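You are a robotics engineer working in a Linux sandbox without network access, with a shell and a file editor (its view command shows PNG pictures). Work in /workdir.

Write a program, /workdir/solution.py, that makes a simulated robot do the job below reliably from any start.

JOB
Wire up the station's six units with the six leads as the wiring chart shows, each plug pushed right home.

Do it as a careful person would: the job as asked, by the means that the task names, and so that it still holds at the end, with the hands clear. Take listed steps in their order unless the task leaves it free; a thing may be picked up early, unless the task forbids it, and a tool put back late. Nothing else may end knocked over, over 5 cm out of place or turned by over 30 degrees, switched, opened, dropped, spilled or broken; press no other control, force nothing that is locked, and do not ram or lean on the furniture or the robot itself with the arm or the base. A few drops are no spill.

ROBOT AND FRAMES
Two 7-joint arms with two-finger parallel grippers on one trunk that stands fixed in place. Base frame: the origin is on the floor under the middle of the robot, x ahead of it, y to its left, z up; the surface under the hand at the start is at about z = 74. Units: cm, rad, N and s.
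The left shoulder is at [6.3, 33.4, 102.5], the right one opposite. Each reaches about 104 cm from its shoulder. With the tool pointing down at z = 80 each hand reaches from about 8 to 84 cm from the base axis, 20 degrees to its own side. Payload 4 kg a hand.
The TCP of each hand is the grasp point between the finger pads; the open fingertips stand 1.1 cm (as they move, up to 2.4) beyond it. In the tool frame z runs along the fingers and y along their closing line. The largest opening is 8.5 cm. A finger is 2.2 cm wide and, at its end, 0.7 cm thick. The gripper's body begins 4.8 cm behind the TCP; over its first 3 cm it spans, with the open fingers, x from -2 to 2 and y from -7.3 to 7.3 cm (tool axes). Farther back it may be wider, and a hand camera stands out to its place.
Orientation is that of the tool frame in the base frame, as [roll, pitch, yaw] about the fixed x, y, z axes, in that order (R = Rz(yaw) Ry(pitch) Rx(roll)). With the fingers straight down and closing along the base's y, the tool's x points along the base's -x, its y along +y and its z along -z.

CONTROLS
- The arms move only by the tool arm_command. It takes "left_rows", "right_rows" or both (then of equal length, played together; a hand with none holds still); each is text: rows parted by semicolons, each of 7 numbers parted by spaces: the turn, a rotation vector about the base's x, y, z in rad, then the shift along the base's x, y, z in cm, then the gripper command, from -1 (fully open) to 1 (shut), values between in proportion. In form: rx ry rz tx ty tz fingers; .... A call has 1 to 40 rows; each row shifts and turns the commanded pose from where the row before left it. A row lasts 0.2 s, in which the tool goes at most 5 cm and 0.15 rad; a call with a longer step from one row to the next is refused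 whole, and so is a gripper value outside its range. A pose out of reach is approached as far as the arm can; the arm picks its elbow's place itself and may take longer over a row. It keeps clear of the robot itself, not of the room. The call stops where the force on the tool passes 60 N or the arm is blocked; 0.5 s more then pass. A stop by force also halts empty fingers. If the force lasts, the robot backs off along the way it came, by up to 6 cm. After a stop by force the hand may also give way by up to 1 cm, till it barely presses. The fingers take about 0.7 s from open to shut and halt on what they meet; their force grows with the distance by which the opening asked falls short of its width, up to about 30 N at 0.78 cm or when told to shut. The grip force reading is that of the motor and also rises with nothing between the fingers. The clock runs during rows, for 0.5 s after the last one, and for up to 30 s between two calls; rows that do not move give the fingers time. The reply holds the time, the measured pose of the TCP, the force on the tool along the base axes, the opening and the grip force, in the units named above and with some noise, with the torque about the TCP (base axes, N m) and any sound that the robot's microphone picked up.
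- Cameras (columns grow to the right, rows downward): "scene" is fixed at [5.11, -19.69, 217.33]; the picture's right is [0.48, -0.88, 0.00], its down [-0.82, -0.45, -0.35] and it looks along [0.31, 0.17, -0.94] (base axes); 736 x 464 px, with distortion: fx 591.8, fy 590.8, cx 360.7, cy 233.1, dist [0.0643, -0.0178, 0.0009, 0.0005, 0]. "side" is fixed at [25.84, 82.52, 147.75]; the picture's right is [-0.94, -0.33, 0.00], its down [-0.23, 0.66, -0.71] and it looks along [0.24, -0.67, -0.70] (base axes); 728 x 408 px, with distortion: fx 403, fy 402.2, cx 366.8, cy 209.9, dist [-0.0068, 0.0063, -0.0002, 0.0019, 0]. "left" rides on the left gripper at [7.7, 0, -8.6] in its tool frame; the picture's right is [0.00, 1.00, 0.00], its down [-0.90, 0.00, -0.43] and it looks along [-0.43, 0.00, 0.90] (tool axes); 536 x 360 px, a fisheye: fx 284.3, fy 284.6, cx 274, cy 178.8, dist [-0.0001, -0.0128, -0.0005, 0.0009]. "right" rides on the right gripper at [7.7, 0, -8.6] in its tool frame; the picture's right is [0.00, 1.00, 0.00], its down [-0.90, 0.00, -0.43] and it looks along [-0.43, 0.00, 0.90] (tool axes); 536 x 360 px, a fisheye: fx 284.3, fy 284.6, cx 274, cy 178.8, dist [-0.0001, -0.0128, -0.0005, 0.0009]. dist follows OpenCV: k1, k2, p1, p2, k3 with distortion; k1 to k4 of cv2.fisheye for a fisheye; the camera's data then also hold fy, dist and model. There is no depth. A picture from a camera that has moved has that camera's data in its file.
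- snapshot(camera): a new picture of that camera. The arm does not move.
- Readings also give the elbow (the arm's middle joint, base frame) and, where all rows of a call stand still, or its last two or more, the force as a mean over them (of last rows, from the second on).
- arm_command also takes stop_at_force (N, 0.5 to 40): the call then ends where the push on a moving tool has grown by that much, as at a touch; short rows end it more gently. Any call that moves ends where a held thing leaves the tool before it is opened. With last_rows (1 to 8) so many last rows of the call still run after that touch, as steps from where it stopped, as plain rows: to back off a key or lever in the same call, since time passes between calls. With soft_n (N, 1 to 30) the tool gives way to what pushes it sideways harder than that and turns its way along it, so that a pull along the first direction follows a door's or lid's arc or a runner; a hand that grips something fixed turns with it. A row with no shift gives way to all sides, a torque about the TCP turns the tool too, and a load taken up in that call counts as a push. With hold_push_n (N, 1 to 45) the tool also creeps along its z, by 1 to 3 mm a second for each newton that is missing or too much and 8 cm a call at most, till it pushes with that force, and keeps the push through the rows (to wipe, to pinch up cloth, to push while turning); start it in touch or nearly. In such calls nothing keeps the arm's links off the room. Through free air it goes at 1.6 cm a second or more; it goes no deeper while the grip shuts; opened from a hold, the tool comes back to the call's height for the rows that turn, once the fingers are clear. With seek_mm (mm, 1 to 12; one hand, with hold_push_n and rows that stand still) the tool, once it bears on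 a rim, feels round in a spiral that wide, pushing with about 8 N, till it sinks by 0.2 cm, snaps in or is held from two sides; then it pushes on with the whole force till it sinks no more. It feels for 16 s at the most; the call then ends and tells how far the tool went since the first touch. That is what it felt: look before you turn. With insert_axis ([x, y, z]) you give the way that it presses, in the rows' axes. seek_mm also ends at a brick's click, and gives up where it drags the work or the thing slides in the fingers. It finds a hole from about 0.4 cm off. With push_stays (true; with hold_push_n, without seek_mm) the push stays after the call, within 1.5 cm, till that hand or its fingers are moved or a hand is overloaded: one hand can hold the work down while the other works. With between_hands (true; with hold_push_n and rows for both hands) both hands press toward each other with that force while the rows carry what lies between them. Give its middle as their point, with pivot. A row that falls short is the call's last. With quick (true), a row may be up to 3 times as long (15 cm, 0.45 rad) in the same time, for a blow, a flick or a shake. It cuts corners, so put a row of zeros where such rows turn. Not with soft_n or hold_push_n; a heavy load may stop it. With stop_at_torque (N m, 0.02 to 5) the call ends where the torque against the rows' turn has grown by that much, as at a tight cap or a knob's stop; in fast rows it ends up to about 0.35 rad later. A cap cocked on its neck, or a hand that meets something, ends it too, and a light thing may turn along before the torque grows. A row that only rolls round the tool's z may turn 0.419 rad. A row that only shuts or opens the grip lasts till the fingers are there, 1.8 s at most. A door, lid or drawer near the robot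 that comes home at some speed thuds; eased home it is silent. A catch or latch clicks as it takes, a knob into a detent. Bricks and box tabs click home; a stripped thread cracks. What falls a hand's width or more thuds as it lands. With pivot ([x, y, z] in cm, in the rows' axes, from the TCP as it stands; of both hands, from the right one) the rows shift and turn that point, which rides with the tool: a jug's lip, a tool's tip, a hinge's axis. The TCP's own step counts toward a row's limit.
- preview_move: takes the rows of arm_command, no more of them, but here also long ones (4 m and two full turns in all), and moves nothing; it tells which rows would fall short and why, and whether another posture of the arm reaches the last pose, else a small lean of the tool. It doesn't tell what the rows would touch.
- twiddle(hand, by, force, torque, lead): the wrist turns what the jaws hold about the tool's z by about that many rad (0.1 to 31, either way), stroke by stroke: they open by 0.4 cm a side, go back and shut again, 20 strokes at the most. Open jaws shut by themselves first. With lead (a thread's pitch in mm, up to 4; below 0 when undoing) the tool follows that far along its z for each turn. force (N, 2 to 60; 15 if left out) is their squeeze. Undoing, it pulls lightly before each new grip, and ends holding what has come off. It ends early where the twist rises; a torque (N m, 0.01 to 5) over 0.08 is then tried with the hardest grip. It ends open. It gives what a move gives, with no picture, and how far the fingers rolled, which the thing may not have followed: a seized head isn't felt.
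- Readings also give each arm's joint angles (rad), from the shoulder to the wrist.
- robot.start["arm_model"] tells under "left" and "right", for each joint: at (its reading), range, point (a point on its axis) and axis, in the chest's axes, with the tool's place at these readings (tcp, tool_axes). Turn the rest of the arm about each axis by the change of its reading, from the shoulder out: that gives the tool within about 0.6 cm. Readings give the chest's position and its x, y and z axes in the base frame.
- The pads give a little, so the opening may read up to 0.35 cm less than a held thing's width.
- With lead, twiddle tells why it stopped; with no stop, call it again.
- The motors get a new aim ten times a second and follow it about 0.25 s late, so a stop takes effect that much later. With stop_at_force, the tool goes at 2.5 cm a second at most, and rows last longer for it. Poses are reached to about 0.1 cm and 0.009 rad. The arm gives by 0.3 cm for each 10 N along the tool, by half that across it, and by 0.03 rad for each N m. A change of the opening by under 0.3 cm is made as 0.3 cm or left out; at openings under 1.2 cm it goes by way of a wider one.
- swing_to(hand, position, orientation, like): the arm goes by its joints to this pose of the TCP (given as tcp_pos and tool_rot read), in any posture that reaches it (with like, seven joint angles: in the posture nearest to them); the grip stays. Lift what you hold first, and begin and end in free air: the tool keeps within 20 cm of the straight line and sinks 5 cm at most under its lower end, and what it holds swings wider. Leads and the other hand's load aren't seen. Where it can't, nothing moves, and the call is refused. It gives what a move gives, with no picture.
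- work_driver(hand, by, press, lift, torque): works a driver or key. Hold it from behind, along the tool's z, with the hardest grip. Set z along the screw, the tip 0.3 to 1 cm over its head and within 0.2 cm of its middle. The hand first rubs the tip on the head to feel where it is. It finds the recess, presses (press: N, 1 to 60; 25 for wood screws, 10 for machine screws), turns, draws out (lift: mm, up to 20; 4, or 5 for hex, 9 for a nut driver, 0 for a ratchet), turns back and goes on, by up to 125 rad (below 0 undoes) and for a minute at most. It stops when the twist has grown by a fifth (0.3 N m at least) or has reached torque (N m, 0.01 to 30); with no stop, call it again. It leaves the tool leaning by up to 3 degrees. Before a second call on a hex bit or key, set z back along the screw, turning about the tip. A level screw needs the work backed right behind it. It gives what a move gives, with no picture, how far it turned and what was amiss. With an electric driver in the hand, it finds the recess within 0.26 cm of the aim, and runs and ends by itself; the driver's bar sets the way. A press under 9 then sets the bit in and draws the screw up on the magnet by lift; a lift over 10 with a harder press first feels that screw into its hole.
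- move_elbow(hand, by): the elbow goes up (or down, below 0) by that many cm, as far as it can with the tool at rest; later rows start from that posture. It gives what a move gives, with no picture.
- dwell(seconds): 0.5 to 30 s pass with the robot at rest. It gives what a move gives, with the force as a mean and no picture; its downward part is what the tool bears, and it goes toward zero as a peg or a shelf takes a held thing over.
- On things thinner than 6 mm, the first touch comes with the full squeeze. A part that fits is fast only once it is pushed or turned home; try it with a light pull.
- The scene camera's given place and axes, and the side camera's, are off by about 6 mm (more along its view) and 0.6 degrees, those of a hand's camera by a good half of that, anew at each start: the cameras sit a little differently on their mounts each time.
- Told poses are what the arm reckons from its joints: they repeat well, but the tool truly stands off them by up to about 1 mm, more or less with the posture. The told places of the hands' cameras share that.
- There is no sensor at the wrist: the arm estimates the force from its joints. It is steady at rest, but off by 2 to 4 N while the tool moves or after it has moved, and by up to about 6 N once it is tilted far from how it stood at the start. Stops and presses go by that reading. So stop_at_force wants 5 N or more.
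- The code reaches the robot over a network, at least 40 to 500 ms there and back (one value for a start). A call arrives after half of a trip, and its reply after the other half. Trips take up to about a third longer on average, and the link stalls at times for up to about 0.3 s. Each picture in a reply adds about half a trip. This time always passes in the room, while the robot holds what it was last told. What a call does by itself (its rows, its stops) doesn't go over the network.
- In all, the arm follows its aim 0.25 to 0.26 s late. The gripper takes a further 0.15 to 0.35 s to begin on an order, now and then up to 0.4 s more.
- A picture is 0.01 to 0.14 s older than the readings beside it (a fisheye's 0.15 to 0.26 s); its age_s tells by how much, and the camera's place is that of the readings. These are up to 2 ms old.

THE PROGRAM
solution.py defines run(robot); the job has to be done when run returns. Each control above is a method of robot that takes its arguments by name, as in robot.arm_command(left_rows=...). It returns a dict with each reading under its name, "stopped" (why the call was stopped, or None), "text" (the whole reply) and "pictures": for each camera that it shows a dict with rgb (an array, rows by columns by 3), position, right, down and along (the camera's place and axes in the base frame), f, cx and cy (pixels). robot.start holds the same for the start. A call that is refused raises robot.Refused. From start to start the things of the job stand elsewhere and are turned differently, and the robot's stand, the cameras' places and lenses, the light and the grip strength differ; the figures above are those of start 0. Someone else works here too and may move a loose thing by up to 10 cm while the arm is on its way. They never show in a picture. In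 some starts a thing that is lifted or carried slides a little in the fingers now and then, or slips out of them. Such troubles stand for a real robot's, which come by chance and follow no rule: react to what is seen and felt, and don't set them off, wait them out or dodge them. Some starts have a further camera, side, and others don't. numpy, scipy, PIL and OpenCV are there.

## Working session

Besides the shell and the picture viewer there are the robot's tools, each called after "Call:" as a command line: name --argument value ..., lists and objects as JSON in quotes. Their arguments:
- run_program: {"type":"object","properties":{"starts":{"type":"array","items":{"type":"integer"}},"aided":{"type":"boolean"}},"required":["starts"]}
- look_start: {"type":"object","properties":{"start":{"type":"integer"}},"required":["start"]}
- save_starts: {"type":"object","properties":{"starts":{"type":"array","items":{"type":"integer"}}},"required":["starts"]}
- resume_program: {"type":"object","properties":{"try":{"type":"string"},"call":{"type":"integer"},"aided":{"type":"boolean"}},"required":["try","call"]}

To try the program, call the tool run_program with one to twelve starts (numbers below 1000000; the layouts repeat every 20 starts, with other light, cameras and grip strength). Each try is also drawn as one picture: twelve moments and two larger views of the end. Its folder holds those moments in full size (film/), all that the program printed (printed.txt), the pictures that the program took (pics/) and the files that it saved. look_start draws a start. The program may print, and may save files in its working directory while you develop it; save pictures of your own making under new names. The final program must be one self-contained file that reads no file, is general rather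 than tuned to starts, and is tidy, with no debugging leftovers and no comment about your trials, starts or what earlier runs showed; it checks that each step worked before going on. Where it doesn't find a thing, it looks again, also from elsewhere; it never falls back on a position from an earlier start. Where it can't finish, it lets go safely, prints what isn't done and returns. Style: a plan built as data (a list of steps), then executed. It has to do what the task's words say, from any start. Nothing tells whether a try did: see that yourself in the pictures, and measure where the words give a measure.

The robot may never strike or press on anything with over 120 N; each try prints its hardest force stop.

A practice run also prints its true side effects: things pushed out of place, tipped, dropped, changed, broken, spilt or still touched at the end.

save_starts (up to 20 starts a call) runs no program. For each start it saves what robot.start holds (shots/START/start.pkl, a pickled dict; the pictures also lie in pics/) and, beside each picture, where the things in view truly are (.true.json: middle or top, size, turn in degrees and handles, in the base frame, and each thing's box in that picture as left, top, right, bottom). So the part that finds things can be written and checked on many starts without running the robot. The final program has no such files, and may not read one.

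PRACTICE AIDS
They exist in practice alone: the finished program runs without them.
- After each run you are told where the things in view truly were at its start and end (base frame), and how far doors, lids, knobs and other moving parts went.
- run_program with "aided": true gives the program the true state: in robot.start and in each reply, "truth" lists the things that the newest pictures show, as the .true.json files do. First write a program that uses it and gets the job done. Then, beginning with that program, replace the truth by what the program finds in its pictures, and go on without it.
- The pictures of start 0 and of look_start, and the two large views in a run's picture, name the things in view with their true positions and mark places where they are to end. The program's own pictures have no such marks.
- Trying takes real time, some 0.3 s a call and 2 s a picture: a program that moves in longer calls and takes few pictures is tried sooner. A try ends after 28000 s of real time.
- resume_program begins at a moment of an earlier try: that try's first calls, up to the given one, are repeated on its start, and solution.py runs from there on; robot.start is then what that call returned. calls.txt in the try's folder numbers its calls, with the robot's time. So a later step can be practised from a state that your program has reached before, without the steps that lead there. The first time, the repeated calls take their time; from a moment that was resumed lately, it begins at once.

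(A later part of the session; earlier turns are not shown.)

```bash
cd /workdir && diff -r old/src_055 src; cat src/g_job.py
```

```text
diff -r old/src_055/a_head.py src/a_head.py
69a70
> OTHER = {"left": "right", "right": "left"}
diff -r old/src_055/g_job.py src/g_job.py
7a8
> GLARE = 235  # a table that is brighter than this in a picture leaves no room for white
9a11
> PARKED, PARKED_FAR = (40, 52, 30), (26, 56, 38)
42a45
>         self.dazzled = None  # the hand whose camera is too overexposed to tell the leads from the table
74c77,78
<             poses.setdefault(hand, (np.array([40.0, 52.0 * SIDE[hand], TABLE_Z + 30]), tool_axes(0, 0)))
---
>             x, y, z = PARKED_FAR if hand == self.dazzled else PARKED
>             poses.setdefault(hand, (np.array([x, y * SIDE[hand], TABLE_Z + z]), tool_axes(0, 0)))
105a110,125
>     def look_from(self, hand, pose, target, **options):
>         """A picture of the target from this pose of a hand.
> 
>         For a dazzled camera the other one stands in, with the pose swung about the target until that arm reaches it.
>         """
>         if hand == self.dazzled:
>             hand, poses = OTHER[hand], []
>             axis = ahead(math.atan2(*(self.arms.shoulder[hand] - target)[1::-1]) + math.pi / 2)
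>             for angle in np.arange(0, 1.0, 0.05):
>                 place, axes = target + turn(axis, angle) @ (pose[0] - target), turn(axis, angle) @ pose[1]
>                 poses.append(raised((place, axes), max(self.station.origin[2] + 14 - place[2], 0)))
>             pose = max(poses, key=lambda pose: min(self.arms.reach_to_spare(hand, pose), 3.0))
>             log('  stand-in', pose[0].round(1), 'tilt %.2f spare %.1f' % (math.acos(-pose[1][2, 2]), self.arms.reach_to_spare(hand, pose)))  # DEV
>         self.go(**{hand: pose})
>         return self.look(hand, **options)
> 
133a154,155
>         if self.dazzled:
>             return [self.look_from(hand, pose, pose[0] - 27 * Z) for hand, pose in poses.items()]
139a162,163
>         self.dazzled = next((hand for hand, view in zip(HANDS, views) if view.table[1] > GLARE), None)
>         self.dazzled = self.dazzled or FORCE[0]  # DEV
225c249
<         self.go(**{hand: self.view_from(hand, plug.place, np.array([-1.0, 0.0, 24.0]), -0.15)})
---
>         above = self.view_from(hand, plug.place, np.array([-1.0, 0.0, 24.0]), -0.15)
227c251
<         pictures = [self.look(hand)]
---
>         pictures = [self.look_from(hand, above, plug.place)]
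234c258
<         self.go(**{hand: max(sides, key=lambda pose: self.arms.reach_to_spare(hand, pose))})
---
>         aside = max(sides, key=lambda pose: self.arms.reach_to_spare(hand, pose))
236c260
<         pictures.append(self.look(hand))
---
>         pictures.append(self.look_from(hand, aside, plug.place))
248c272
<         self.go(**{hand: max(poses, key=lambda pose: min(self.arms.reach_to_spare(hand, pose), 2.0))})
---
>         pose = max(poses, key=lambda pose: min(self.arms.reach_to_spare(hand, pose), 2.0))
250c274,275
<         propped = fit_plug(flat, pictures + [self.look(hand)], (0, 1, 2, 3, 4), margins=(0.7, 0.5))
---
>         pictures = pictures + [self.look_from(hand, pose, flat.place)]
>         propped = fit_plug(flat, pictures, (0, 1, 2, 3, 4), margins=(0.7, 0.5))
511d535
<             self.go(**{hand: pose})
513c537
<             picture = self.look(hand, but=[socket], gloss=colour == "black")
---
>             picture = self.look_from(hand, pose, home.place, but=[socket], gloss=colour == "black")
diff -r old/src_055/z_dev.py src/z_dev.py
11c11
< TRUTH = [None]
---
> TRUTH = [None]; FORCE = [None]
# ---------------------------------------------------------------- the work

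CARRY_HEIGHT = 8.0  # a held plug is lifted this far, clear of the plugs that are already in
PUSH = 28  # N, to seat a plug
HOME_GAP = 0.1  # a plug that has just snapped in may be seen to stand out this far
PLAY = 0.08  # after that, it is pressed again if it comes out by more than this
SURE = 0.72  # how well a plug's silhouette has to fit, to be surely no piece of cord
GLARE = 235  # a table that is brighter than this in a picture leaves no room for white
TRIES = 20  # for one lead
ROLL = 1.15  # a plug that is rolled this far comes to lie on its next face
PARKED, PARKED_FAR = (40, 52, 30), (26, 56, 38)
READY_PLACES = [(46, 33, 34), (46, 20, 34), (46, 45, 34), (38, 33, 34), (46, 33, 42), (52, 28, 38)]
# Views of the sockets: the point looked at (y from the middle of a hand's half of the row), distance, yaw, tilt.
SOCKET_VIEWS = [(0.5, 27, 0.0, 0.2), (12.5, 21, 0.0, 0.4), (4.5, 24, -0.6, 0.4), (-9.5, 24, 0.6, 0.4),
                (-17.5, 21, 0.0, 0.4)]
# Views of the table: the camera's distance before the row, and from the row's middle.
TABLE_VIEWS = [(22, 24), (20, 36), (24, 14), (27, 30), (16, 19)]

# What a plug is moved for. socket: None if it is only in the way; other: the lead's other loose plug; pictures: of the
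# table; stretch: whether the cord is to be stretched out; roll: the angle to roll the plug by; snag: a point that the
# whole lead is to be drawn past.
Errand = namedtuple("Errand", "socket other pictures stretch roll snag", defaults=(False, 0.0, None))


def remedy(history):
    """What to do with a plug after these outcomes of the tries so far, and which way to roll it.

    A bunched-up cord twists and tips its plug over; stretched out, it mostly turns the plug back. If not, the plug
    is rolled, either way in turn: the cord's twist may undo one of them.
    """
    if history[-1:] == ["tipped"]:
        return "stretch", (-1, 0, 1)[history.count("tipped") % 3]
    if history[-2:] == ["refused", "refused"]:
        return "stretch", 0
    return "tow" if history[-2:] == ["missed", "missed"] else "put in", 0


class Wiring:
    """The steps of the job, and what is known about the station as it goes on."""

    def __init__(self, robot):
        self.robot, self.arms = robot, Arms(robot)
        self.troubles = Setback, robot.Refused, ValueError, IndexError, cv2.error  # the last three: a useless picture
        self.station, self.seated = None, set()
        self.dazzled = None  # the hand whose camera is too overexposed to tell the leads from the table
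        self.limits = {}  # for each seated plug, how far it may be seen to stand out
        self.flops = []  # places where the fingers got no hold
        self.phantoms = {colour: [] for colour in CHART}  # places where a closer look found no plug
        self.dice = np.random.default_rng(0)

    def free_sockets(self, colour):
        """The lead's sockets that still lack their plug, from left to right."""
        return sorted(set(CHART[colour]) - self.seated, key=lambda name: -self.station.sockets[name][1])

    def anchor(self, colour):
        """Where the cord of a lead that is plugged in at one end comes down to the table, or None."""
        for name in self.seated.intersection(CHART[colour]):
            return self.station.sockets[name] - 10 * self.station.axes[:, 0]
        return None

    def finished(self):
        return [colour for colour in CHART if not self.free_sockets(colour)]

    def among_loops(self, points):
        return any(self.station.under_loop(colour, points, 1.0).any() for colour in self.finished())

    # ------------------------------------------------------------ moving and looking

    def go(self, **poses):
        """Opens the hands and moves the named ones to their poses. A hand that is not named gets out of the way.

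        A call ends for both hands where one of them falls short; they then go on one by one.
        """
        arms = self.arms
        for hand in HANDS:
            arms.opening[hand] = FULL_OPENING
            x, y, z = PARKED_FAR if hand == self.dazzled else PARKED
            poses.setdefault(hand, (np.array([x, y * SIDE[hand], TABLE_Z + z]), tool_axes(0, 0)))
        stopped = arms.send({hand: arms.rows(hand, [poses[hand]]) + [np.zeros(6)] for hand in HANDS})
        for hand in HANDS:
            if not stopped and np.linalg.norm(arms.pose(hand)[0] - poses[hand][0]) > 2:
                log('  SHORT', hand)  # DEV
                self.get_ready([hand])
                stopped = arms.move(hand, poses[hand])
        if stopped:
            raise Setback("a hand was stopped on its way")

    def get_ready(self, hands=HANDS):
        """Brings the arms into the working posture. The robot does not find a way to every place."""
        for hand in hands:
            for x, y, z in READY_PLACES * 2:
                if not self.arms.in_posture(hand):
                    with contextlib.suppress(self.robot.Refused):
                        self.arms.swing(hand, np.array([x, y * SIDE[hand], TABLE_Z + z]))
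            if not self.arms.in_posture(hand):
                raise Setback("the %s arm does not get into its working posture" % hand)

    def obstacles(self, but=()):
        """The units and the plugs that are in, as boxes in the station's frame."""
        places = [self.station.to_own(self.station.sockets[name]) for name in self.seated if name not in but]
        return np.array([*unit_boxes(), *[(place - (4.6, 0.9, 0.8), place + (0, 0.9, 0.8)) for place in places]])

    def look(self, hand, but=(), gloss=False):
        place, axes = self.arms.pose(hand)
        solids = [self.station.to_base(corners(*box)) for box in self.obstacles(but)]
        solids += [place + corners(low - 0.2, high + 0.2) @ axes.T
                   for low, high in hand_boxes(self.arms.width(hand))[:-2]]
        return Layers(self.arms.look(hand), self.station, solids, gloss)

    def look_from(self, hand, pose, target, **options):
        """A picture of the target from this pose of a hand.

        For a dazzled camera the other one stands in, with the pose swung about the target until that arm reaches it.
        """
        if hand == self.dazzled:
            hand, poses = OTHER[hand], []
            axis = ahead(math.atan2(*(self.arms.shoulder[hand] - target)[1::-1]) + math.pi / 2)
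            for angle in np.arange(0, 1.0, 0.05):
                place, axes = target + turn(axis, angle) @ (pose[0] - target), turn(axis, angle) @ pose[1]
                poses.append(raised((place, axes), max(self.station.origin[2] + 14 - place[2], 0)))
            pose = max(poses, key=lambda pose: min(self.arms.reach_to_spare(hand, pose), 3.0))
            log('  stand-in', pose[0].round(1), 'tilt %.2f spare %.1f' % (math.acos(-pose[1][2, 2]), self.arms.reach_to_spare(hand, pose)))  # DEV
        self.go(**{hand: pose})
        return self.look(hand, **options)

    def view_from(self, hand, target, offset, tilt):
        """The hand's pose for a look at the target from about that offset, as near to it as the arm reaches."""
        poses = [camera_pose(target + self.station.axes @ (offset - back * X), self.station.yaw, tilt + back / 24)
                 for back in (0, 2, -2, 4, -4, 6, 8, 10)]
        return max(poses, key=lambda pose: min(self.arms.reach_to_spare(hand, pose), 1.0))

    def best_hand(self, poses):
        """The hand that has the most reach to spare at these poses."""
        return max(HANDS, key=lambda hand: min(self.arms.reach_to_spare(hand, pose) for pose in poses))

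    def hand_for(self, *places):
        """The hand that best reaches these places on the table, and the air above them."""
        return self.best_hand([(place + height * Z, tool_axes(0, 0)) for place in places for height in (2, 14)])

    def gap(self, pose, opening):
        """How far the hand would be from the units and the plugs that are in."""
        points = pose[0] + hand_points(round(opening, 1)) @ pose[1].T
        return gap_to_boxes(self.station.to_own(points), self.obstacles())

    def look_at_table(self, number):
        before, aside = TABLE_VIEWS[number % len(TABLE_VIEWS)]
        poses = {hand: camera_pose(self.station.to_base([-before, aside * SIDE[hand], 36]), self.station.yaw, -0.05)
                 for hand in HANDS}
        self.go(**poses)
        if not all(map(self.arms.in_posture, HANDS)):
            self.get_ready()
            self.go(**poses)
        TAG[0] = 'survey'  # DEV
        if self.dazzled:
            return [self.look_from(hand, pose, pose[0] - 27 * Z) for hand, pose in poses.items()]
        return [self.look(hand) for hand in HANDS]

    # ------------------------------------------------------------ getting to know the station

    def find_station(self):
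        views = [View(self.robot.start["pictures"][hand]) for hand in HANDS]
        self.dazzled = next((hand for hand, view in zip(HANDS, views) if view.table[1] > GLARE), None)
        self.dazzled = self.dazzled or FORCE[0]  # DEV
        for x, y in ((40, 22), (50, 30), (34, 12)):
            self.station, fit = find_station(views)
            log('station', self.station.origin.round(2), round(fit, 2))  # DEV
            if fit > 0.4:
                return
            self.go(**{hand: (np.array([x, y * SIDE[hand], TABLE_Z + 34]), tool_axes(0, 0)) for hand in HANDS})
            views = [self.arms.look(hand) for hand in HANDS]
        raise Setback("the row of units is not in sight")

    def feel_table(self):
        """Touches a bare spot of the table with each hand, to learn its height."""
        pictures, heights = self.look_at_table(0), []
        for hand in HANDS:
            anywhere = Plug(COLOURS[0], self.station.to_base([20, 24 * SIDE[hand], 0]), 0.0, 0.0, 0.0, 0.0)
            spots = grid(self.station.to_base([0, 24 * SIDE[hand], 0]), *self.station.axes.T[:2],
                         np.arange(-22.0, -7), np.arange(-20.0, 21)).reshape(-1, 3)
            room = Clutter(pictures, self.station, anywhere, stereo=False).room("any", spots)
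            poses = [(spot + fingertip(1.5) * Z, tool_axes(self.station.yaw, 0)) for spot in spots]
            spare = np.array([self.arms.reach_to_spare(hand, pose) for pose in poses])
            pose = poses[np.argmax(np.minimum(room, 3.5) + 0.15 * np.minimum(spare, 15))]
            self.go(**{hand: raised(pose, 14)})
            self.arms.opening[hand] = 1.5
            self.arms.move(hand, raised(pose, 5), step=2.0)
            if self.arms.creep(hand, raised(pose, -3), step=0.3):
                heights.append(self.arms.pose(hand)[0][2] - fingertip(1.5))
            self.arms.move(hand, raised(pose, 14))
        log('table', heights)  # DEV
        if not heights:
            raise Setback("no table under the hands")
        table = np.mean([height for height in heights if height < min(heights) + 0.25])
        self.station = Station(*self.station.origin[:2], self.station.yaw, table)

    def measure_sockets(self):
        views = {hand: [] for hand in HANDS}
        for shift in (0.0, 4.0, -4.0):
            for y, distance, yaw, tilt in SOCKET_VIEWS:
                yaw += self.station.yaw
                sight = distance * tool_axes(yaw, tilt) @ (-0.31, 0, 0.95)
                self.go(**{hand: camera_pose(self.station.to_base([0, 21.5 * SIDE[hand] + y + shift, SOCKET_HEIGHT])
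                                             - sight, yaw, tilt) for hand in HANDS})
                TAG[0] = 'cal'  # DEV
< truncated lines 279-570 >
...rn None

    def put_in(self, grasp, errand, crowded):
        """Takes a plug by its body and seats it. A plug that does not go in is laid down again.

        The width of the grip tells whether the plug lies flat, unless another plug is near enough to be caught too.
        """
        hand, kind, socket = grasp.hand, grasp.plug.kind, errand.socket
        width = self.take(grasp)
        on_its_side = kind.height - 0.13 < width < (kind.width + kind.height) / 2
        on_an_edge = kind.width + 0.22 < width < math.hypot(kind.width, kind.height) + 0.1
        if not kind.round and (on_its_side or on_an_edge and not crowded):
            raise Setback("the plug does not lie flat", "tipped")
        if not kind.width - 0.13 < width < kind.width + (0.13 if kind.round else 0.23):
            raise Setback("the fingers hold something else than the plug's body")
        lifted = raised(grasp.pose, CARRY_HEIGHT)
        clear = lifted[0] - max(self.station.to_own(grasp.plug.place)[0] + 8, 0) * self.station.axes[:, 0], lifted[1]
        self.carry(hand, lifted, clear, self.at_socket(grasp, socket, 6, 4), self.at_socket(grasp, socket, 4))
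        TAG[0] = 'held'; self.arms.look(hand)  # DEV
        outcome = self.push_home(grasp, socket)
        if not outcome:
            self.carry(hand, self.at_socket(grasp, socket, 6), step=0.5)
            self.lay_down(grasp, errand)
            raise Setback("the plug does not go in", "refused")
        self.seated.add(socket)
        self.limits[socket] = HOME_GAP if outcome == "snapped" else -math.inf
        self.release(hand, kind.width + 1.0)
        self.check(grasp.plug.colour, socket)

    # ------------------------------------------------------------ checking a plug

    def plug_in_socket(self, colour, socket):
        """Looks down on a socket. Returns the hand that looked, and the plug in the socket or None."""
        kind, station = KINDS[colour], self.station
        home = Plug(colour, station.sockets[socket] - kind.length / 2 * station.axes[:, 0], station.yaw, 0.0, 0.0, 0.0)
        for offset in ((-3.5, 0.0, 21.0), (-3.0, 3.5, 22.0), (-3.0, -3.5, 22.0)):
            choices = [(hand, camera_pose(home.place + station.axes @ offset, station.yaw + yaw, 0.0))
                       for yaw in (0.0, 0.7, -0.7, 1.4, -1.4) for hand in HANDS]
            hand, pose = max(choices, key=lambda choice: min(self.arms.reach_to_spare(*choice), 1.0)
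                             + 0.01 * self.arms.reach_to_spare(choice[0], choices[0][1]))
            TAG[0] = 'seated'  # DEV
            picture = self.look_from(hand, pose, home.place, but=[socket], gloss=colour == "black")
            if not picture.view.shows(home.place):
                raise Setback("the socket is not in sight")
            plug = fit_plug(home, [picture])
            log('  seated', socket, '%.2f' % plug.score, (plug.place - home.place).round(2), truth_of(home))  # DEV
            if plug.score > 0.55 and np.linalg.norm(plug.place - home.place) < 1.0 and abs(plug.yaw - home.yaw) < 0.3:
                return hand, plug
        return hand, None

    def check(self, colour, socket):
        """Makes sure that the plug has snapped in and is still right home; if not, straightens and presses it.

        Returns whether it is home in the end.
        """
        for presses, pitch in enumerate((0.0, 0.05, -0.05)):
            hand, plug = self.plug_in_socket(colour, socket)
            if plug is None:
                self.seated.discard(socket)
                return False
            out = (self.station.sockets[socket] - plug.place) @ self.station.axes[:, 0] - plug.kind.length / 2
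            if out < self.limits[socket]:
                self.limits[socket] = min(self.limits[socket], out + PLAY)
                return True
            plug = plug._replace(place=plug.place - 2 * pitch * Z, pitch=pitch)
            grasp = body_grasps(plug, plug.place[2] - plug.kind.height / 2 - 0.2)[0]._replace(hand=hand)
            self.take(grasp)
            self.arms.move(hand, self.at_socket(grasp, socket, out), spin=0.04)
            self.arms.move(hand, self.at_socket(grasp, socket, -3.3), step=0.25, stop_at_force=PUSH + 4 * presses)
            log('  pressed', 'snap' in self.arms.sounds); mark(colour[0] + '!p')  # DEV
            self.release(hand, grasp.opening)
            self.limits[socket] = HOME_GAP if self.arms.heard("snap") else self.limits[socket] + PLAY / 2
        return False

    def take_stock(self):
        """After the sound of a plug coming out, finds which one it was."""
        if self.arms.heard("pop"):
            print("A plug was heard to come out.")
            for colour, sockets in CHART.items():
                for socket in self.seated.intersection(sockets):
                    self.check(colour, socket)

    # ------------------------------------------------------------ the steps

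    def attempt(self, action, colour, *arguments):
        """Tries an action for a lead. Returns its outcome, or the setback that it met, with the hands free again."""
        if self.arms.reply['t'] > 2200: raise TimeUp()  # DEV
        try:
            self.take_stock()
            return action(colour, *arguments)
        except self.troubles as error:
            log('  SETBACK', repr(error), '' if isinstance(error, Setback) else traceback.format_exc()); mark('!(%s)' % str(error)[-22:])  # DEV
            print("Setback with the %s lead: %s." % (colour, error))
            self.let_go()
            return error if isinstance(error, Setback) else Setback(str(error))

    def persist(self, action, colour, times):
        """Repeats an action until it finds nothing left to do. It is told how many setbacks it has met."""
        setbacks = 0
        for _ in range(times):
            outcome = self.attempt(action, colour, setbacks)
            if outcome is True:
                return
            setbacks += isinstance(outcome, Setback)

    def snags(self, plugs, pictures):
        """The points where a loose lead may be threaded through a finished loop that is far from its own sockets."""
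        snags, sockets = np.zeros((0, 3)), [self.station.sockets[name] for name in CHART[plugs[0].colour]]
        for loop in self.finished():
            lying = leads_within(pictures, self.station, functools.partial(self.station.under_loop, loop))
            own = lying[plugs[0].colour]
            own = own[cdist(own, [plug.place for plug in plugs]).max(1) < CORD_LENGTH + 4]
            touching = own[cdist(own, lying[loop]).min(1, initial=9.0) < 0.7]
            log('    snag', loop, '%.1f %.1f %.1f' % (length_of(own), length_of(touching), cdist(touching, sockets).sum(1).max(initial=0)))  # DEV
            if length_of(own) > 4 and length_of(touching) > 0.6:
                snags = np.concatenate([snags, touching])
        return snags if cdist(snags, sockets).sum(1).max(initial=0) > CORD_LENGTH + 18 else snags[:0]

    def draw_from_loops(self, colour, number):
        """Pulls a loose lead toward its sockets, out of the loops that it lies in. Returns whether it lay free."""
        plugs, pictures = self.loose_plugs(colour, self.look_at_table(number), number)
        snags = self.snags(plugs, pictures)
        if not len(snags):
            return True
        socket = max(CHART[colour], key=lambda name: np.linalg.norm(self.station.sockets[name] - snags.mean(0)))
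        way = math.copysign(1, self.station.sockets[socket][1] - snags[:, 1].mean())
        plug = max(plugs, key=lambda plug: way * plug.place[1])
        snag = snags[cdist(snags, [plug.place]).argmin()]
        goal = self.station.to_base([-20, self.station.to_own(snag)[1] + way * (CORD_LENGTH + 5), 0])
        hand = self.hand_for(plug.place, goal)
        self.tow(self.towing_grasp(hand, *self.inspect(hand, plug), number), Errand(socket, None, pictures, snag=snag))
        mark(colour[0] + '<')  # DEV
        return False

    def move_one_aside(self, colour, number):
        """Moves one end of a loose lead away from where this lead will hang. Returns whether none lay there."""
        pictures, region = self.look_at_table(number), functools.partial(self.station.under_loop, colour, margin=-3)
        others = [other for other, points in leads_within(pictures, self.station, region).items()
                  if other != colour and self.anchor(other) is None and length_of(points) > 5]
        log('#### room for', colour, others)  # DEV
        if not others:
            return True
        plugs, pictures = self.loose_plugs(others[number % len(others)], pictures, number)
        plugs.sort(key=lambda plug: -self.station.to_own(plug.place)[0])
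        hand = self.hand_for(plugs[0].place)
        self.tow(self.towing_grasp(hand, *self.inspect(hand, plugs[0]), number),
                 Errand(None, plugs[1] if len(plugs) > 1 else None, pictures))
        mark(plugs[0].colour[0] + '>')  # DEV
        return False

    def untangle(self, colour):
        """Frees this lead from the finished ones, so that it does not tug at them when it is lifted."""
        if self.finished():
            self.persist(self.draw_from_loops, colour, 4)

    def make_room(self, colour):
        """Clears the table where this lead will hang, so that no other lead is caught under it."""
        self.persist(self.move_one_aside, colour, 6)

    def choose_plug(self, plugs, misses):
        """Which of a lead's loose plugs comes next, and its socket."""
        free = self.free_sockets(plugs[0].colour)
        if len(plugs) < len(free):
            free = [min(free, key=lambda name: np.linalg.norm(self.station.sockets[name] - plugs[0].place))]
        pairs = list(zip(plugs, free))
        # The end that has to go outward comes first: it draws the other end along.
        if sum(plug.place[1] - self.station.sockets[name][1] for plug, name in pairs) > 0:
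            pairs.reverse()
        pairs.sort(key=lambda pair: self.body_grasp(*pair, HANDS) is None)
        return pairs[misses // 2 % len(pairs)]

    def advance(self, colour, history):
        """Does the next thing for a lead: puts a plug in, or first moves it. Returns which it did."""
        misses, (what, way) = history.count("missed"), remedy(history)
        plugs, pictures = self.loose_plugs(colour, self.look_at_table(misses), misses)
        plug, socket = self.choose_plug(plugs, misses)
        other = next((other for other in plugs if other is not plug), None)
        errand = Errand(socket, other, pictures, what == "stretch")
        poses = [(plug.place + 2 * Z, tool_axes(plug.yaw, 0.1)), (plug.place + 14 * Z, tool_axes(0, 0))]
        if self.body_grasp(plug, socket, HANDS):
            poses.append((self.station.sockets[socket] + 2 * Z, tool_axes(self.station.yaw, 0.15)))
        hand = self.best_hand(poses)
        plug, clutter = self.inspect(hand, plug)
        if what == "put in" and plug.score > 0.55 and abs(plug.pitch) < 0.5:
            grasp = self.body_grasp(plug, socket, [hand], clutter)
            if grasp and self.arms.can_follow(hand, raised(grasp.pose, 12), grasp.pose):
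                log('  body', hand, socket, 'cost %.2f lean %.1f open %.1f' % (grasp.cost, grasp.plug.roll, grasp.opening))  # DEV
                self.put_in(grasp, errand, crowded=clutter.room("thick", plug.place) < 2.5)
                mark(colour[0] + '+')  # DEV
                return "in" if socket in self.seated else "refused"
        grasp = sleeve_grasp(plug, -0.25 * way, self.station.origin[2])._replace(hand=hand)
        log('  sleeve', way, crowding(grasp, clutter))  # DEV
        if errand.stretch and not plug.kind.round and crowding(grasp, clutter) < 4 and self.can_take(grasp):
            self.tow(grasp, errand._replace(roll=ROLL * way))
            mark(colour[0] + '@%d' % way)  # DEV
            return "moved"
        choose = self.towing_grasp if what == "put in" and history.count("moved") % 2 == 0 else self.cord_grasp
        self.tow(choose(hand, plug, clutter, len(history)), errand)
        mark(colour[0] + '~@'[errand.stretch])  # DEV
        return "moved"

    def connect(self, colour):
        """Puts both plugs of a lead in."""
        history, trouble = [], Setback("the plugs cannot be brought to their sockets")
        for _ in range(TRIES):
            if not self.free_sockets(colour) or history.count("lost") > 2:
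                break
            outcome = self.attempt(self.advance, colour, history)
            if isinstance(outcome, Setback):
                outcome, trouble = outcome.sort, outcome
            history = [] if outcome == "in" else history + [outcome]
        if self.free_sockets(colour):
            raise trouble

    def check_all(self):
        """Looks at every plug and mends what is amiss, until one round finds all of them home."""
        for _ in range(4):
            self.arms.heard("pop")
            doubtful = [colour for colour, sockets in CHART.items() for socket in sockets
                        if socket in self.seated and self.attempt(self.check, colour, socket) is not True]
            amiss = [colour for colour in CHART if colour in doubtful or self.free_sockets(colour)]
            if not amiss and not self.arms.heard("pop"):
                return
            mark('amiss %s' % amiss)  # DEV
            for colour in amiss:
                self.attempt(self.connect, colour)
        raise Setback("not seen to be right home: " + ", ".join(amiss))


Step = namedtuple("Step", "title action arguments vital")


def make_plan():
    plan = [Step("get the arms ready", Wiring.get_ready, (), True),
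            Step("find the station", Wiring.find_station, (), True),
            Step("feel the table's height", Wiring.feel_table, (), True),
            Step("measure the sockets", Wiring.measure_sockets, (), True)]
    for colour in ("yellow", "white", "green", "orange", "black", "red"):
        plan += [Step("untangle the %s lead" % colour, Wiring.untangle, (colour,), False),
                 Step("make room for the %s lead" % colour, Wiring.make_room, (colour,), False),
                 Step("connect the %s lead" % colour, Wiring.connect, (colour,), False)]
    return plan + [Step("check every plug", Wiring.check_all, (), False),
                   Step("take the hands away", Wiring.go, (), False)]


def run(robot):
    wiring = Wiring(robot)
    for step in make_plan():
        try:
            step.action(wiring, *step.arguments)
        except TimeUp: print('TIME UP'); wiring.go(); break  # DEV
        except wiring.troubles as error:
            print("Could not %s: %s." % (step.title, error))
            wiring.let_go()
            if step.vital:
                break
    missing = ["%s in %s %s" % (colour, *name) for colour, names in CHART.items() for name in names
               if name not in wiring.seated]
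    print("Not plugged in: " + ", ".join(missing) if missing else "All twelve plugs are in.")
    print('t', wiring.arms.reply['t'])  # DEV
```

```bash
cd /workdir && sed -n 195,495p src/g_job.py
```

```text
    def measure_sockets(self):
        views = {hand: [] for hand in HANDS}
        for shift in (0.0, 4.0, -4.0):
            for y, distance, yaw, tilt in SOCKET_VIEWS:
                yaw += self.station.yaw
                sight = distance * tool_axes(yaw, tilt) @ (-0.31, 0, 0.95)
                self.go(**{hand: camera_pose(self.station.to_base([0, 21.5 * SIDE[hand] + y + shift, SOCKET_HEIGHT])
                                             - sight, yaw, tilt) for hand in HANDS})
                TAG[0] = 'cal'  # DEV
                for hand in HANDS:
                    views[hand].append(self.arms.look(hand))
            self.station, self.arms.mount, seen = calibrate(self.station, views)
            log('sockets', self.station.origin.round(2), round(self.station.yaw, 4), len(seen))  # DEV
            pickle.dump((self.station.origin, self.station.yaw, self.station.sockets), open('station.pk', 'wb'))  # DEV
            if len(seen) >= len(SOCKETS) - 1:
                return
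        if len(seen) < len(SOCKETS) / 2:
            raise Setback("the sockets are not where the units' model has them")

    # ------------------------------------------------------------ finding a plug and a grasp

    def loose_plugs(self, colour, pictures, view):
        """The lead's loose plugs from left to right, and the newest pictures. Looks further if some do not show."""
        count, found = len(self.free_sockets(colour)), []
        for more in range(len(TABLE_VIEWS)):
            pictures = self.look_at_table(view + more) if more else pictures
            found += [((plug.score > SURE) + plug.score - np.linalg.norm(plug.place - layers.view.place) / 100, plug)
                      for layers in pictures for plug in find_plugs(layers, self.station, colour)]
            plugs = []
            for _, plug in sorted(found, key=lambda pair: -pair[0]):
                if (len(plugs) < count and all(np.linalg.norm(plug.place - other.place) > 3.5 for other in plugs)
                        and all(np.linalg.norm(plug.place - place) > 1.0 for place in self.phantoms[colour])):
                    plugs.append(plug)
            if sum(plug.score > SURE for plug in plugs) == count:
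                break
        log('##', colour, [(self.station.to_own(p.place)[:2].round(1).tolist(), round(float(p.yaw), 2), round(float(p.score), 2)) for p in plugs])  # DEV
        plugs = [plug for plug in plugs if plug.score > SURE] or plugs or [self.far_end(colour, pictures)]
        return sorted(plugs, key=lambda plug: -plug.place[1]), pictures

    def far_end(self, colour, pictures):
        """A stand-in for a plug that does not show: the point of the lead that is farthest from its sockets."""
        root = self.anchor(colour)
        root = self.station.sockets[CHART[colour][0]] if root is None else root
        clutter = Clutter(pictures, self.station, Plug(colour, root, 0.0, 0.0, 0.0, 0.0), stereo=False)
        pieces, count = ndimage.label(ndimage.binary_dilation(clutter.own, iterations=8))
        if not count:
            raise Setback("the %s lead is not in sight" % colour, "lost")
        cells = clutter.spots[clutter.own & (pieces == np.bincount(pieces[clutter.own]).argmax())]
        end = cells[np.linalg.norm(cells - root, axis=1).argmax()]
        return Plug(colour, end + KINDS[colour].height / 2 * Z, math.atan2(*(end - root)[1::-1]), 0.0, 0.0, 0.0)

    def inspect(self, hand, plug):
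        """Looks at a plug from above and from aside. Returns its pose and what lies round it."""
        above = self.view_from(hand, plug.place, np.array([-1.0, 0.0, 24.0]), -0.15)
        TAG[0] = 'over'  # DEV
        pictures = [self.look_from(hand, above, plug.place)]
        if plug.score:
            seen, plug = plug, fit_plug(plug, pictures, margins=(1.2, 0.5))
            if plug.score < 0.5 and seen.score > SURE:
                self.phantoms[plug.colour].append(seen.place)
                raise Setback("the plug is not where it was")
        sides = [self.view_from(hand, plug.place, np.array([-9.0, 9.0 * side, 22.0]), 0.0) for side in (1, -1)]
        aside = max(sides, key=lambda pose: self.arms.reach_to_spare(hand, pose))
        TAG[0] = 'aside'  # DEV
        pictures.append(self.look_from(hand, aside, plug.place))
        number = _N[0] - 1  # DEV
        if plug.score:
            plug = self.find_slope(hand, fit_either_way(plug, pictures, margins=(0.5,)), pictures)
        pickle.dump((tuple(plug), self.seated), open('plug%03d.pk' % number, 'wb'))  # DEV
        return plug, Clutter(pictures, self.station, plug, stereo=True)

    def find_slope(self, hand, flat, pictures):
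        """Looks square at a plug's flank, to see whether a cord props it up. Returns its pose."""
        yaws = [yaw for yaw in wrap(flat.yaw + np.array([1, -1]) * math.pi / 2) if abs(yaw) < 1.9]
        poses = [camera_pose(flat.place - distance * ahead(yaw) + height * Z, yaw, 0.0)
                 for distance, height in ((14, 21), (14, 25), (11, 21), (11, 27), (8, 22)) for yaw in yaws]
        pose = max(poses, key=lambda pose: min(self.arms.reach_to_spare(hand, pose), 2.0))
        TAG[0] = 'flank'  # DEV
        pictures = pictures + [self.look_from(hand, pose, flat.place)]
        propped = fit_plug(flat, pictures, (0, 1, 2, 3, 4), margins=(0.7, 0.5))
        log('  fit %.2f %.2f p %.2f z %.2f' % (flat.score, propped.score, propped.pitch, propped.place[2] - flat.place[2]), flat.colour, truth_of(propped))  # DEV
        if abs(propped.pitch) < 0.12 and propped.place[2] < flat.place[2] + 0.3 or propped.score < 0.55:
            return flat
        return propped._replace(score=max(flat.score, propped.score))

    def at_socket(self, grasp, socket, out=0.0, up=0.0):
        """The hand's pose that has the plug in line with the socket, that far out of it and above it."""
        place = self.station.sockets[socket] - (grasp.plug.kind.length / 2 + out) * self.station.axes[:, 0]
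        return grasp.carrying(place + up * Z, self.station.axes)

    def body_grasp(self, plug, socket, hands, clutter=None):
        """The best grasp by the plug's body with which one of the hands can put it in, or None."""
        for grasp in body_grasps(plug, self.station.origin[2]) if abs(plug.yaw) < 3.0 else []:
            home = self.at_socket(grasp, socket)
            poses = (grasp.pose, raised(grasp.pose, CARRY_HEIGHT), home, self.at_socket(grasp, socket, 6, 4))
            for hand in hands:
                if (min(self.arms.reach_to_spare(hand, pose) for pose in poses) > 0
                        and (clutter is None or body_is_free(grasp, clutter))
                        and self.gap(grasp.pose, grasp.opening) > 0.4 and self.gap(home, plug.kind.width + 1) > 0.1):
                    return grasp._replace(hand=hand)
        return None

    def draw_out(self, grasp):
        """The hand's pose once it has drawn the plug out from under what lies on it, and away from the row.

        The fingers only go up where they would come too near the units, or hook the loop of a finished lead.
        """
        shift = -3.5 * ahead(grasp.plug.yaw) @ self.station.axes
        x = self.station.to_own([grasp.plug.place, grasp.pose[0]])[:, 0]
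        shift[0] = max(min(shift[0], -9 - x[0]), min(TABLE_EDGE + 3 - x.min(), 0), -12)
        path = np.linspace(grasp.pose[0], grasp.pose[0] + self.station.axes @ shift, 7)
        tight = min(self.gap((place, grasp.pose[1]), grasp.opening) for place in path[3::3]) < 0.4
        return path[0 if tight or self.among_loops(path) else -1] + 1.6 * Z, grasp.pose[1]

    def can_take(self, grasp):
        """Whether the hand can get to this grasp, clear of the units, and draw the plug out."""
        if self.gap(grasp.pose, grasp.opening) < 0.4:
            return False
        drawn = self.draw_out(grasp)
        return (min(self.arms.reach_to_spare(grasp.hand, pose) for pose in (grasp.pose, drawn)) > 0
                and self.arms.can_follow(grasp.hand, raised(grasp.pose, 12), grasp.pose, drawn))

    def flops_at(self, grasp):
        """How many grasps near this one have failed since the last one that held."""
        return sum(np.linalg.norm((place - grasp.pose[0])[:2]) < 1.5 for place in self.flops)

    def cord_grasp(self, hand, plug, clutter, tries):
        """The best grasp by the cord near the plug. The more tries there have been, the more the choice varies."""
        roots = [self.station.sockets[name] for name in CHART[plug.colour] if name in self.seated]
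        spots = [spot for spot in clutter.cord_spots(18) if all(np.linalg.norm(spot[0] - root) > 12 for root in roots)]
        grasps = [grasp._replace(hand=hand, cost=grasp.cost + 0.5 * tries * self.dice.random()
                                 + crowding(grasp, clutter) * (2 if self.among_loops(grasp.pose[0]) else 1)
                                 + 2 * self.flops_at(grasp))
                  for grasp in cord_grasps(plug, spots, self.station.origin[2])]
        for grasp in sorted(grasps, key=lambda grasp: grasp.cost):
            if self.can_take(grasp):
                log('  cord', hand, 'cost %.2f open %.1f' % (grasp.cost, grasp.opening), self.station.to_own(grasp.pose[0]).round(1), 'yaw %.2f' % yaw_of(grasp.pose[1]))  # DEV
                return grasp
        raise Setback("no way to take hold of the lead")

    def towing_grasp(self, hand, plug, clutter, tries):
        """A grasp by which to move a plug: by either end of its body, which keeps it flat, or else by its cord."""
        facings = [plug._replace(yaw=yaw) for yaw in (plug.yaw, wrap(plug.yaw + math.pi)) if abs(yaw) < 2.2]
        for facing in facings if plug.score > SURE else []:
            for grasp in body_grasps(facing, self.station.origin[2]):
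                upright, grasp = grasp.plug.roll == plug.roll, grasp._replace(hand=hand, plug=plug)
                if upright and not self.flops_at(grasp) and body_is_free(grasp, clutter) and self.can_take(grasp):
                    log('  by body', hand, 'cost %.2f' % grasp.cost, self.station.to_own(grasp.pose[0]).round(1))  # DEV
                    return grasp
        return self.cord_grasp(hand, plug, clutter, tries)

    def leash(self, plug, errand):
        """The point that a plug's cord runs to, and the least and the most distance at which to lay the plug down."""
        anchor = self.anchor(plug.colour)
        if errand.snag is not None:
            return errand.snag, CORD_LENGTH + 10, CORD_LENGTH + 15
        if anchor is not None:
            return (anchor, CORD_LENGTH - 1, CORD_LENGTH) if errand.stretch else (anchor, 20.0, 25.0)
        anchor = errand.other.place if errand.other else plug.place - 30 * ahead(plug.yaw)
        least = CORD_LENGTH + 6 if errand.stretch else max(np.linalg.norm(plug.place - anchor) - 1.5, 24.0)
        return anchor, least, least + 5

    def spots_for(self, grasp, errand):
        """Spots to lay the plug down at, its heading at each, and what each costs.

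        The plug is to have room round it, and its cord is to be neither taut nor bunched up.
        """
        plug, station = grasp.plug, self.station
        anchor, least, most = self.leash(plug, errand)
        _, y, z = station.to_own(plug.place)
        spots = grid(station.to_base([0, 0, z]), *station.axes.T[:2], np.arange(TABLE_EDGE + 5, -8.5),
                     np.arange(max(y - 30, -56), min(y + 30, 56))).reshape(-1, 3)
        away, held = (spots - anchor)[:, :2], yaw_of(grasp.pose[1])
        bearing = math.atan2(*(plug.place - anchor)[1::-1])
        twists = wrap(np.arctan2(away[:, 1], away[:, 0]) - bearing) + errand.stretch * wrap(bearing - plug.yaw)
        yaws = plug.yaw + np.clip(twists, -2.4 - held, 2.4 - held)
        lines = spots + np.arange(-4.0, 3.5)[:, None, None] * np.stack([np.cos(yaws), np.sin(yaws), 0 * yaws], 1)
        room = np.minimum(Clutter(errand.pictures, station, plug, stereo=False).room("foreign", lines), 3.5)
        span = np.linalg.norm(away, axis=1)
        costs = (0.03 * np.linalg.norm(spots - plug.place, axis=1) + 0.3 * np.maximum(least - span, 0)
                 + 0.6 * np.maximum(span - most, 0) + 1.5 * np.maximum(abs(wrap(yaws)) - 2.0, 0)
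                 - room.min(0) - 0.3 * room.mean(0) + 0.3 * self.dice.random(len(spots)))
        if errand.snag is not None:
            costs += 1.5 * np.maximum(least - span, 0)
        if errand.stretch:
            costs += 2.0 * (abs(plug.yaw + twists - yaws) + abs(span - np.clip(span, least, most)))
        elif errand.socket:
            costs += 0.06 * np.maximum(np.linalg.norm(spots - station.sockets[errand.socket], axis=1) - 15, 0)
        else:
            costs += 1.5 * np.maximum(station.to_own(spots)[:, 0] + 20, 0)
        return spots, yaws, costs

    def clear_spot(self, grasp, errand):
        """The hand's pose that lays the plug down at the best spot within its reach, if need be turned aside.

        The more cord hangs from the fingers, the farther they keep from the table's edge.
        """
        plug, swerves, refused = grasp.plug, np.array([0.0, 0.6, -0.6, 1.2, -1.2]), []
        limit = TABLE_EDGE + 1.5 + min(np.linalg.norm((grasp.pose[0] - plug.place)[:2]), 9.0)
        spots, yaws, costs = self.spots_for(grasp, errand)
        for choice in np.argsort(costs[:, None] + 5 * abs(swerves), axis=None):
            spot, swerve = spots[choice // len(swerves)], swerves[choice % len(swerves)]
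            if any(swerve == angle and np.linalg.norm(spot - place) < 3 for place, angle in refused):
                continue
            heading = turn(Z, yaws[choice // len(swerves)] + swerve - plug.yaw)
            pose = grasp.carrying(spot + 0.5 * abs(errand.roll) * Z, heading @ plug.axes @ turn(X, errand.roll))
            if (self.station.to_own(pose[0])[0] > limit and self.arms.reach_to_spare(grasp.hand, pose) > 2
                    and self.gap(pose, grasp.opening) > 1.0):
                if self.arms.can_follow(grasp.hand, raised(pose, CARRY_HEIGHT), pose):
                    log('  spot', self.station.to_own(pose[0]).round(1), 'yaw %.2f span %.1f swerve %.1f refused %d' % (yaw_of(pose[1]), np.linalg.norm((spot - self.leash(plug, errand)[0])[:2]), swerve, len(refused)))  # DEV
                    return pose
                refused.append((spot, swerve))
        raise Setback("no room to lay the plug down")

    # ------------------------------------------------------------ handling a plug

    def take(self, grasp):
        """Comes down on a grasp and shuts the fingers. Returns the width of what they hold."""
        arms, hand = self.arms, grasp.hand
        self.flops.append(grasp.pose[0])
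        arms.opening[hand] = grasp.opening
        arms.move(hand, raised(grasp.pose, 12))
        arms.reach(hand, raised(grasp.pose, 5))
        arms.creep(hand, grasp.pose)
        log('  down', (arms.pose(hand)[0] - grasp.pose[0]).round(2))  # DEV
        if arms.pose(hand)[0][2] > grasp.pose[0][2] + 0.3:
            raise Setback("the fingers came down on something")
        arms.grip(hand, 0)
        TAG[0] = 'shut'; arms.look(hand); log('  width', arms.width(hand))  # DEV
        if arms.width(hand) < 0.05:
            raise Setback("the fingers shut on nothing")
        self.flops.clear()
        return arms.width(hand)

    def carry(self, hand, *poses, step=1.0):
        stopped = self.arms.creep(hand, *poses, step=step)
        if self.arms.width(hand) < 0.05:
            raise Setback("the lead slipped out of the fingers")
        if stopped:
            raise Setback("the lead caught on something")

    def release(self, hand, opening):
        self.arms.grip(hand, opening)
        place, axes = self.arms.aim[hand]
        self.arms.move(hand, (place - 3 * axes[:, 2], axes), step=1.0)
        self.arms.move(hand, (np.array([*self.arms.aim[hand][0][:2], self.station.origin[2] + 16]), axes))

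    def let_go(self):
        """Sets down whatever a hand holds, and raises the hand."""
        for hand in HANDS:
            (place, axes), shut = self.arms.aim[hand], self.arms.opening[hand] == 0
            if shut and self.arms.width(hand) > 0.05 and place[2] > self.station.origin[2] + 3.2:
                self.arms.creep(hand, (np.array([*place[:2], self.station.origin[2] + 2.9]), axes))
            if shut or place[2] < TABLE_Z + 13:
                self.release(hand, self.arms.width(hand) + 1.0 if shut else self.arms.opening[hand])

    def lay_down(self, grasp, errand):
        """Carries what the hand holds to a clear spot, and lets go of it there."""
        hand, pose = grasp.hand, self.clear_spot(grasp, errand)
        place, axes = self.arms.aim[hand]
        self.carry(hand, (np.array([*place[:2], pose[0][2] + CARRY_HEIGHT]), axes), raised(pose, CARRY_HEIGHT))
        TAG[0] = 'tow'; self.arms.look(hand)  # DEV
        self.arms.creep(hand, raised(pose, 0.2))
        self.release(hand, grasp.opening)

    def tow(self, grasp, errand):
        """Takes hold of a lead, and moves its plug to a clear spot."""
        self.take(grasp)
        self.carry(grasp.hand, raised(grasp.pose, 1.6), self.draw_out(grasp), step=0.5)
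        self.lay_down(grasp, errand)

    def push_home(self, grasp, socket):
        """Feels the held plug into the socket and pushes. Returns "snapped", "stuck" (it only holds) or None."""
        arms, hand, kind, inward = self.arms, grasp.hand, grasp.plug.kind, self.station.axes[:, 0]
        before = self.at_socket(grasp, socket, kind.nose[0] + 0.4)
        nose = self.station.sockets[socket] - 0.4 * inward - before[0]

        def shove(distance, force):
            place, axes = arms.aim[hand]
            return arms.move(hand, (place + distance * inward, axes), step=0.25, stop_at_force=force)

        arms.heard("snap")
        for width in (5, 9):
            arms.reach(hand, before, step=1.0)
            arms.rest(hand, 2, hold_push_n=PUSH, seek_mm=width, insert_axis=inward.tolist(), pivot=nose.tolist())
            log('  seek', 'snap' in arms.sounds, (arms.pose(hand)[0] - self.at_socket(grasp, socket)[0]).round(2))  # DEV
            if arms.heard("snap"):
                return "snapped"
            shove(3.5, PUSH)
            log('  push', 'snap' in arms.sounds, (arms.pose(hand)[0] - self.at_socket(grasp, socket)[0]).round(2))  # DEV
            if arms.heard("snap"):
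                return "snapped"
            TAG[0] = 'nosnap'; arms.look(hand)  # DEV
            holds = shove(-2.0, TOUCH)
            if arms.width(hand) < 0.5:
                raise Setback("the plug slipped out of the fingers")
            if holds:
                log('  holds')  # DEV
                shove(3.5, PUSH)
                return "snapped" if arms.heard("snap") else "stuck"
```

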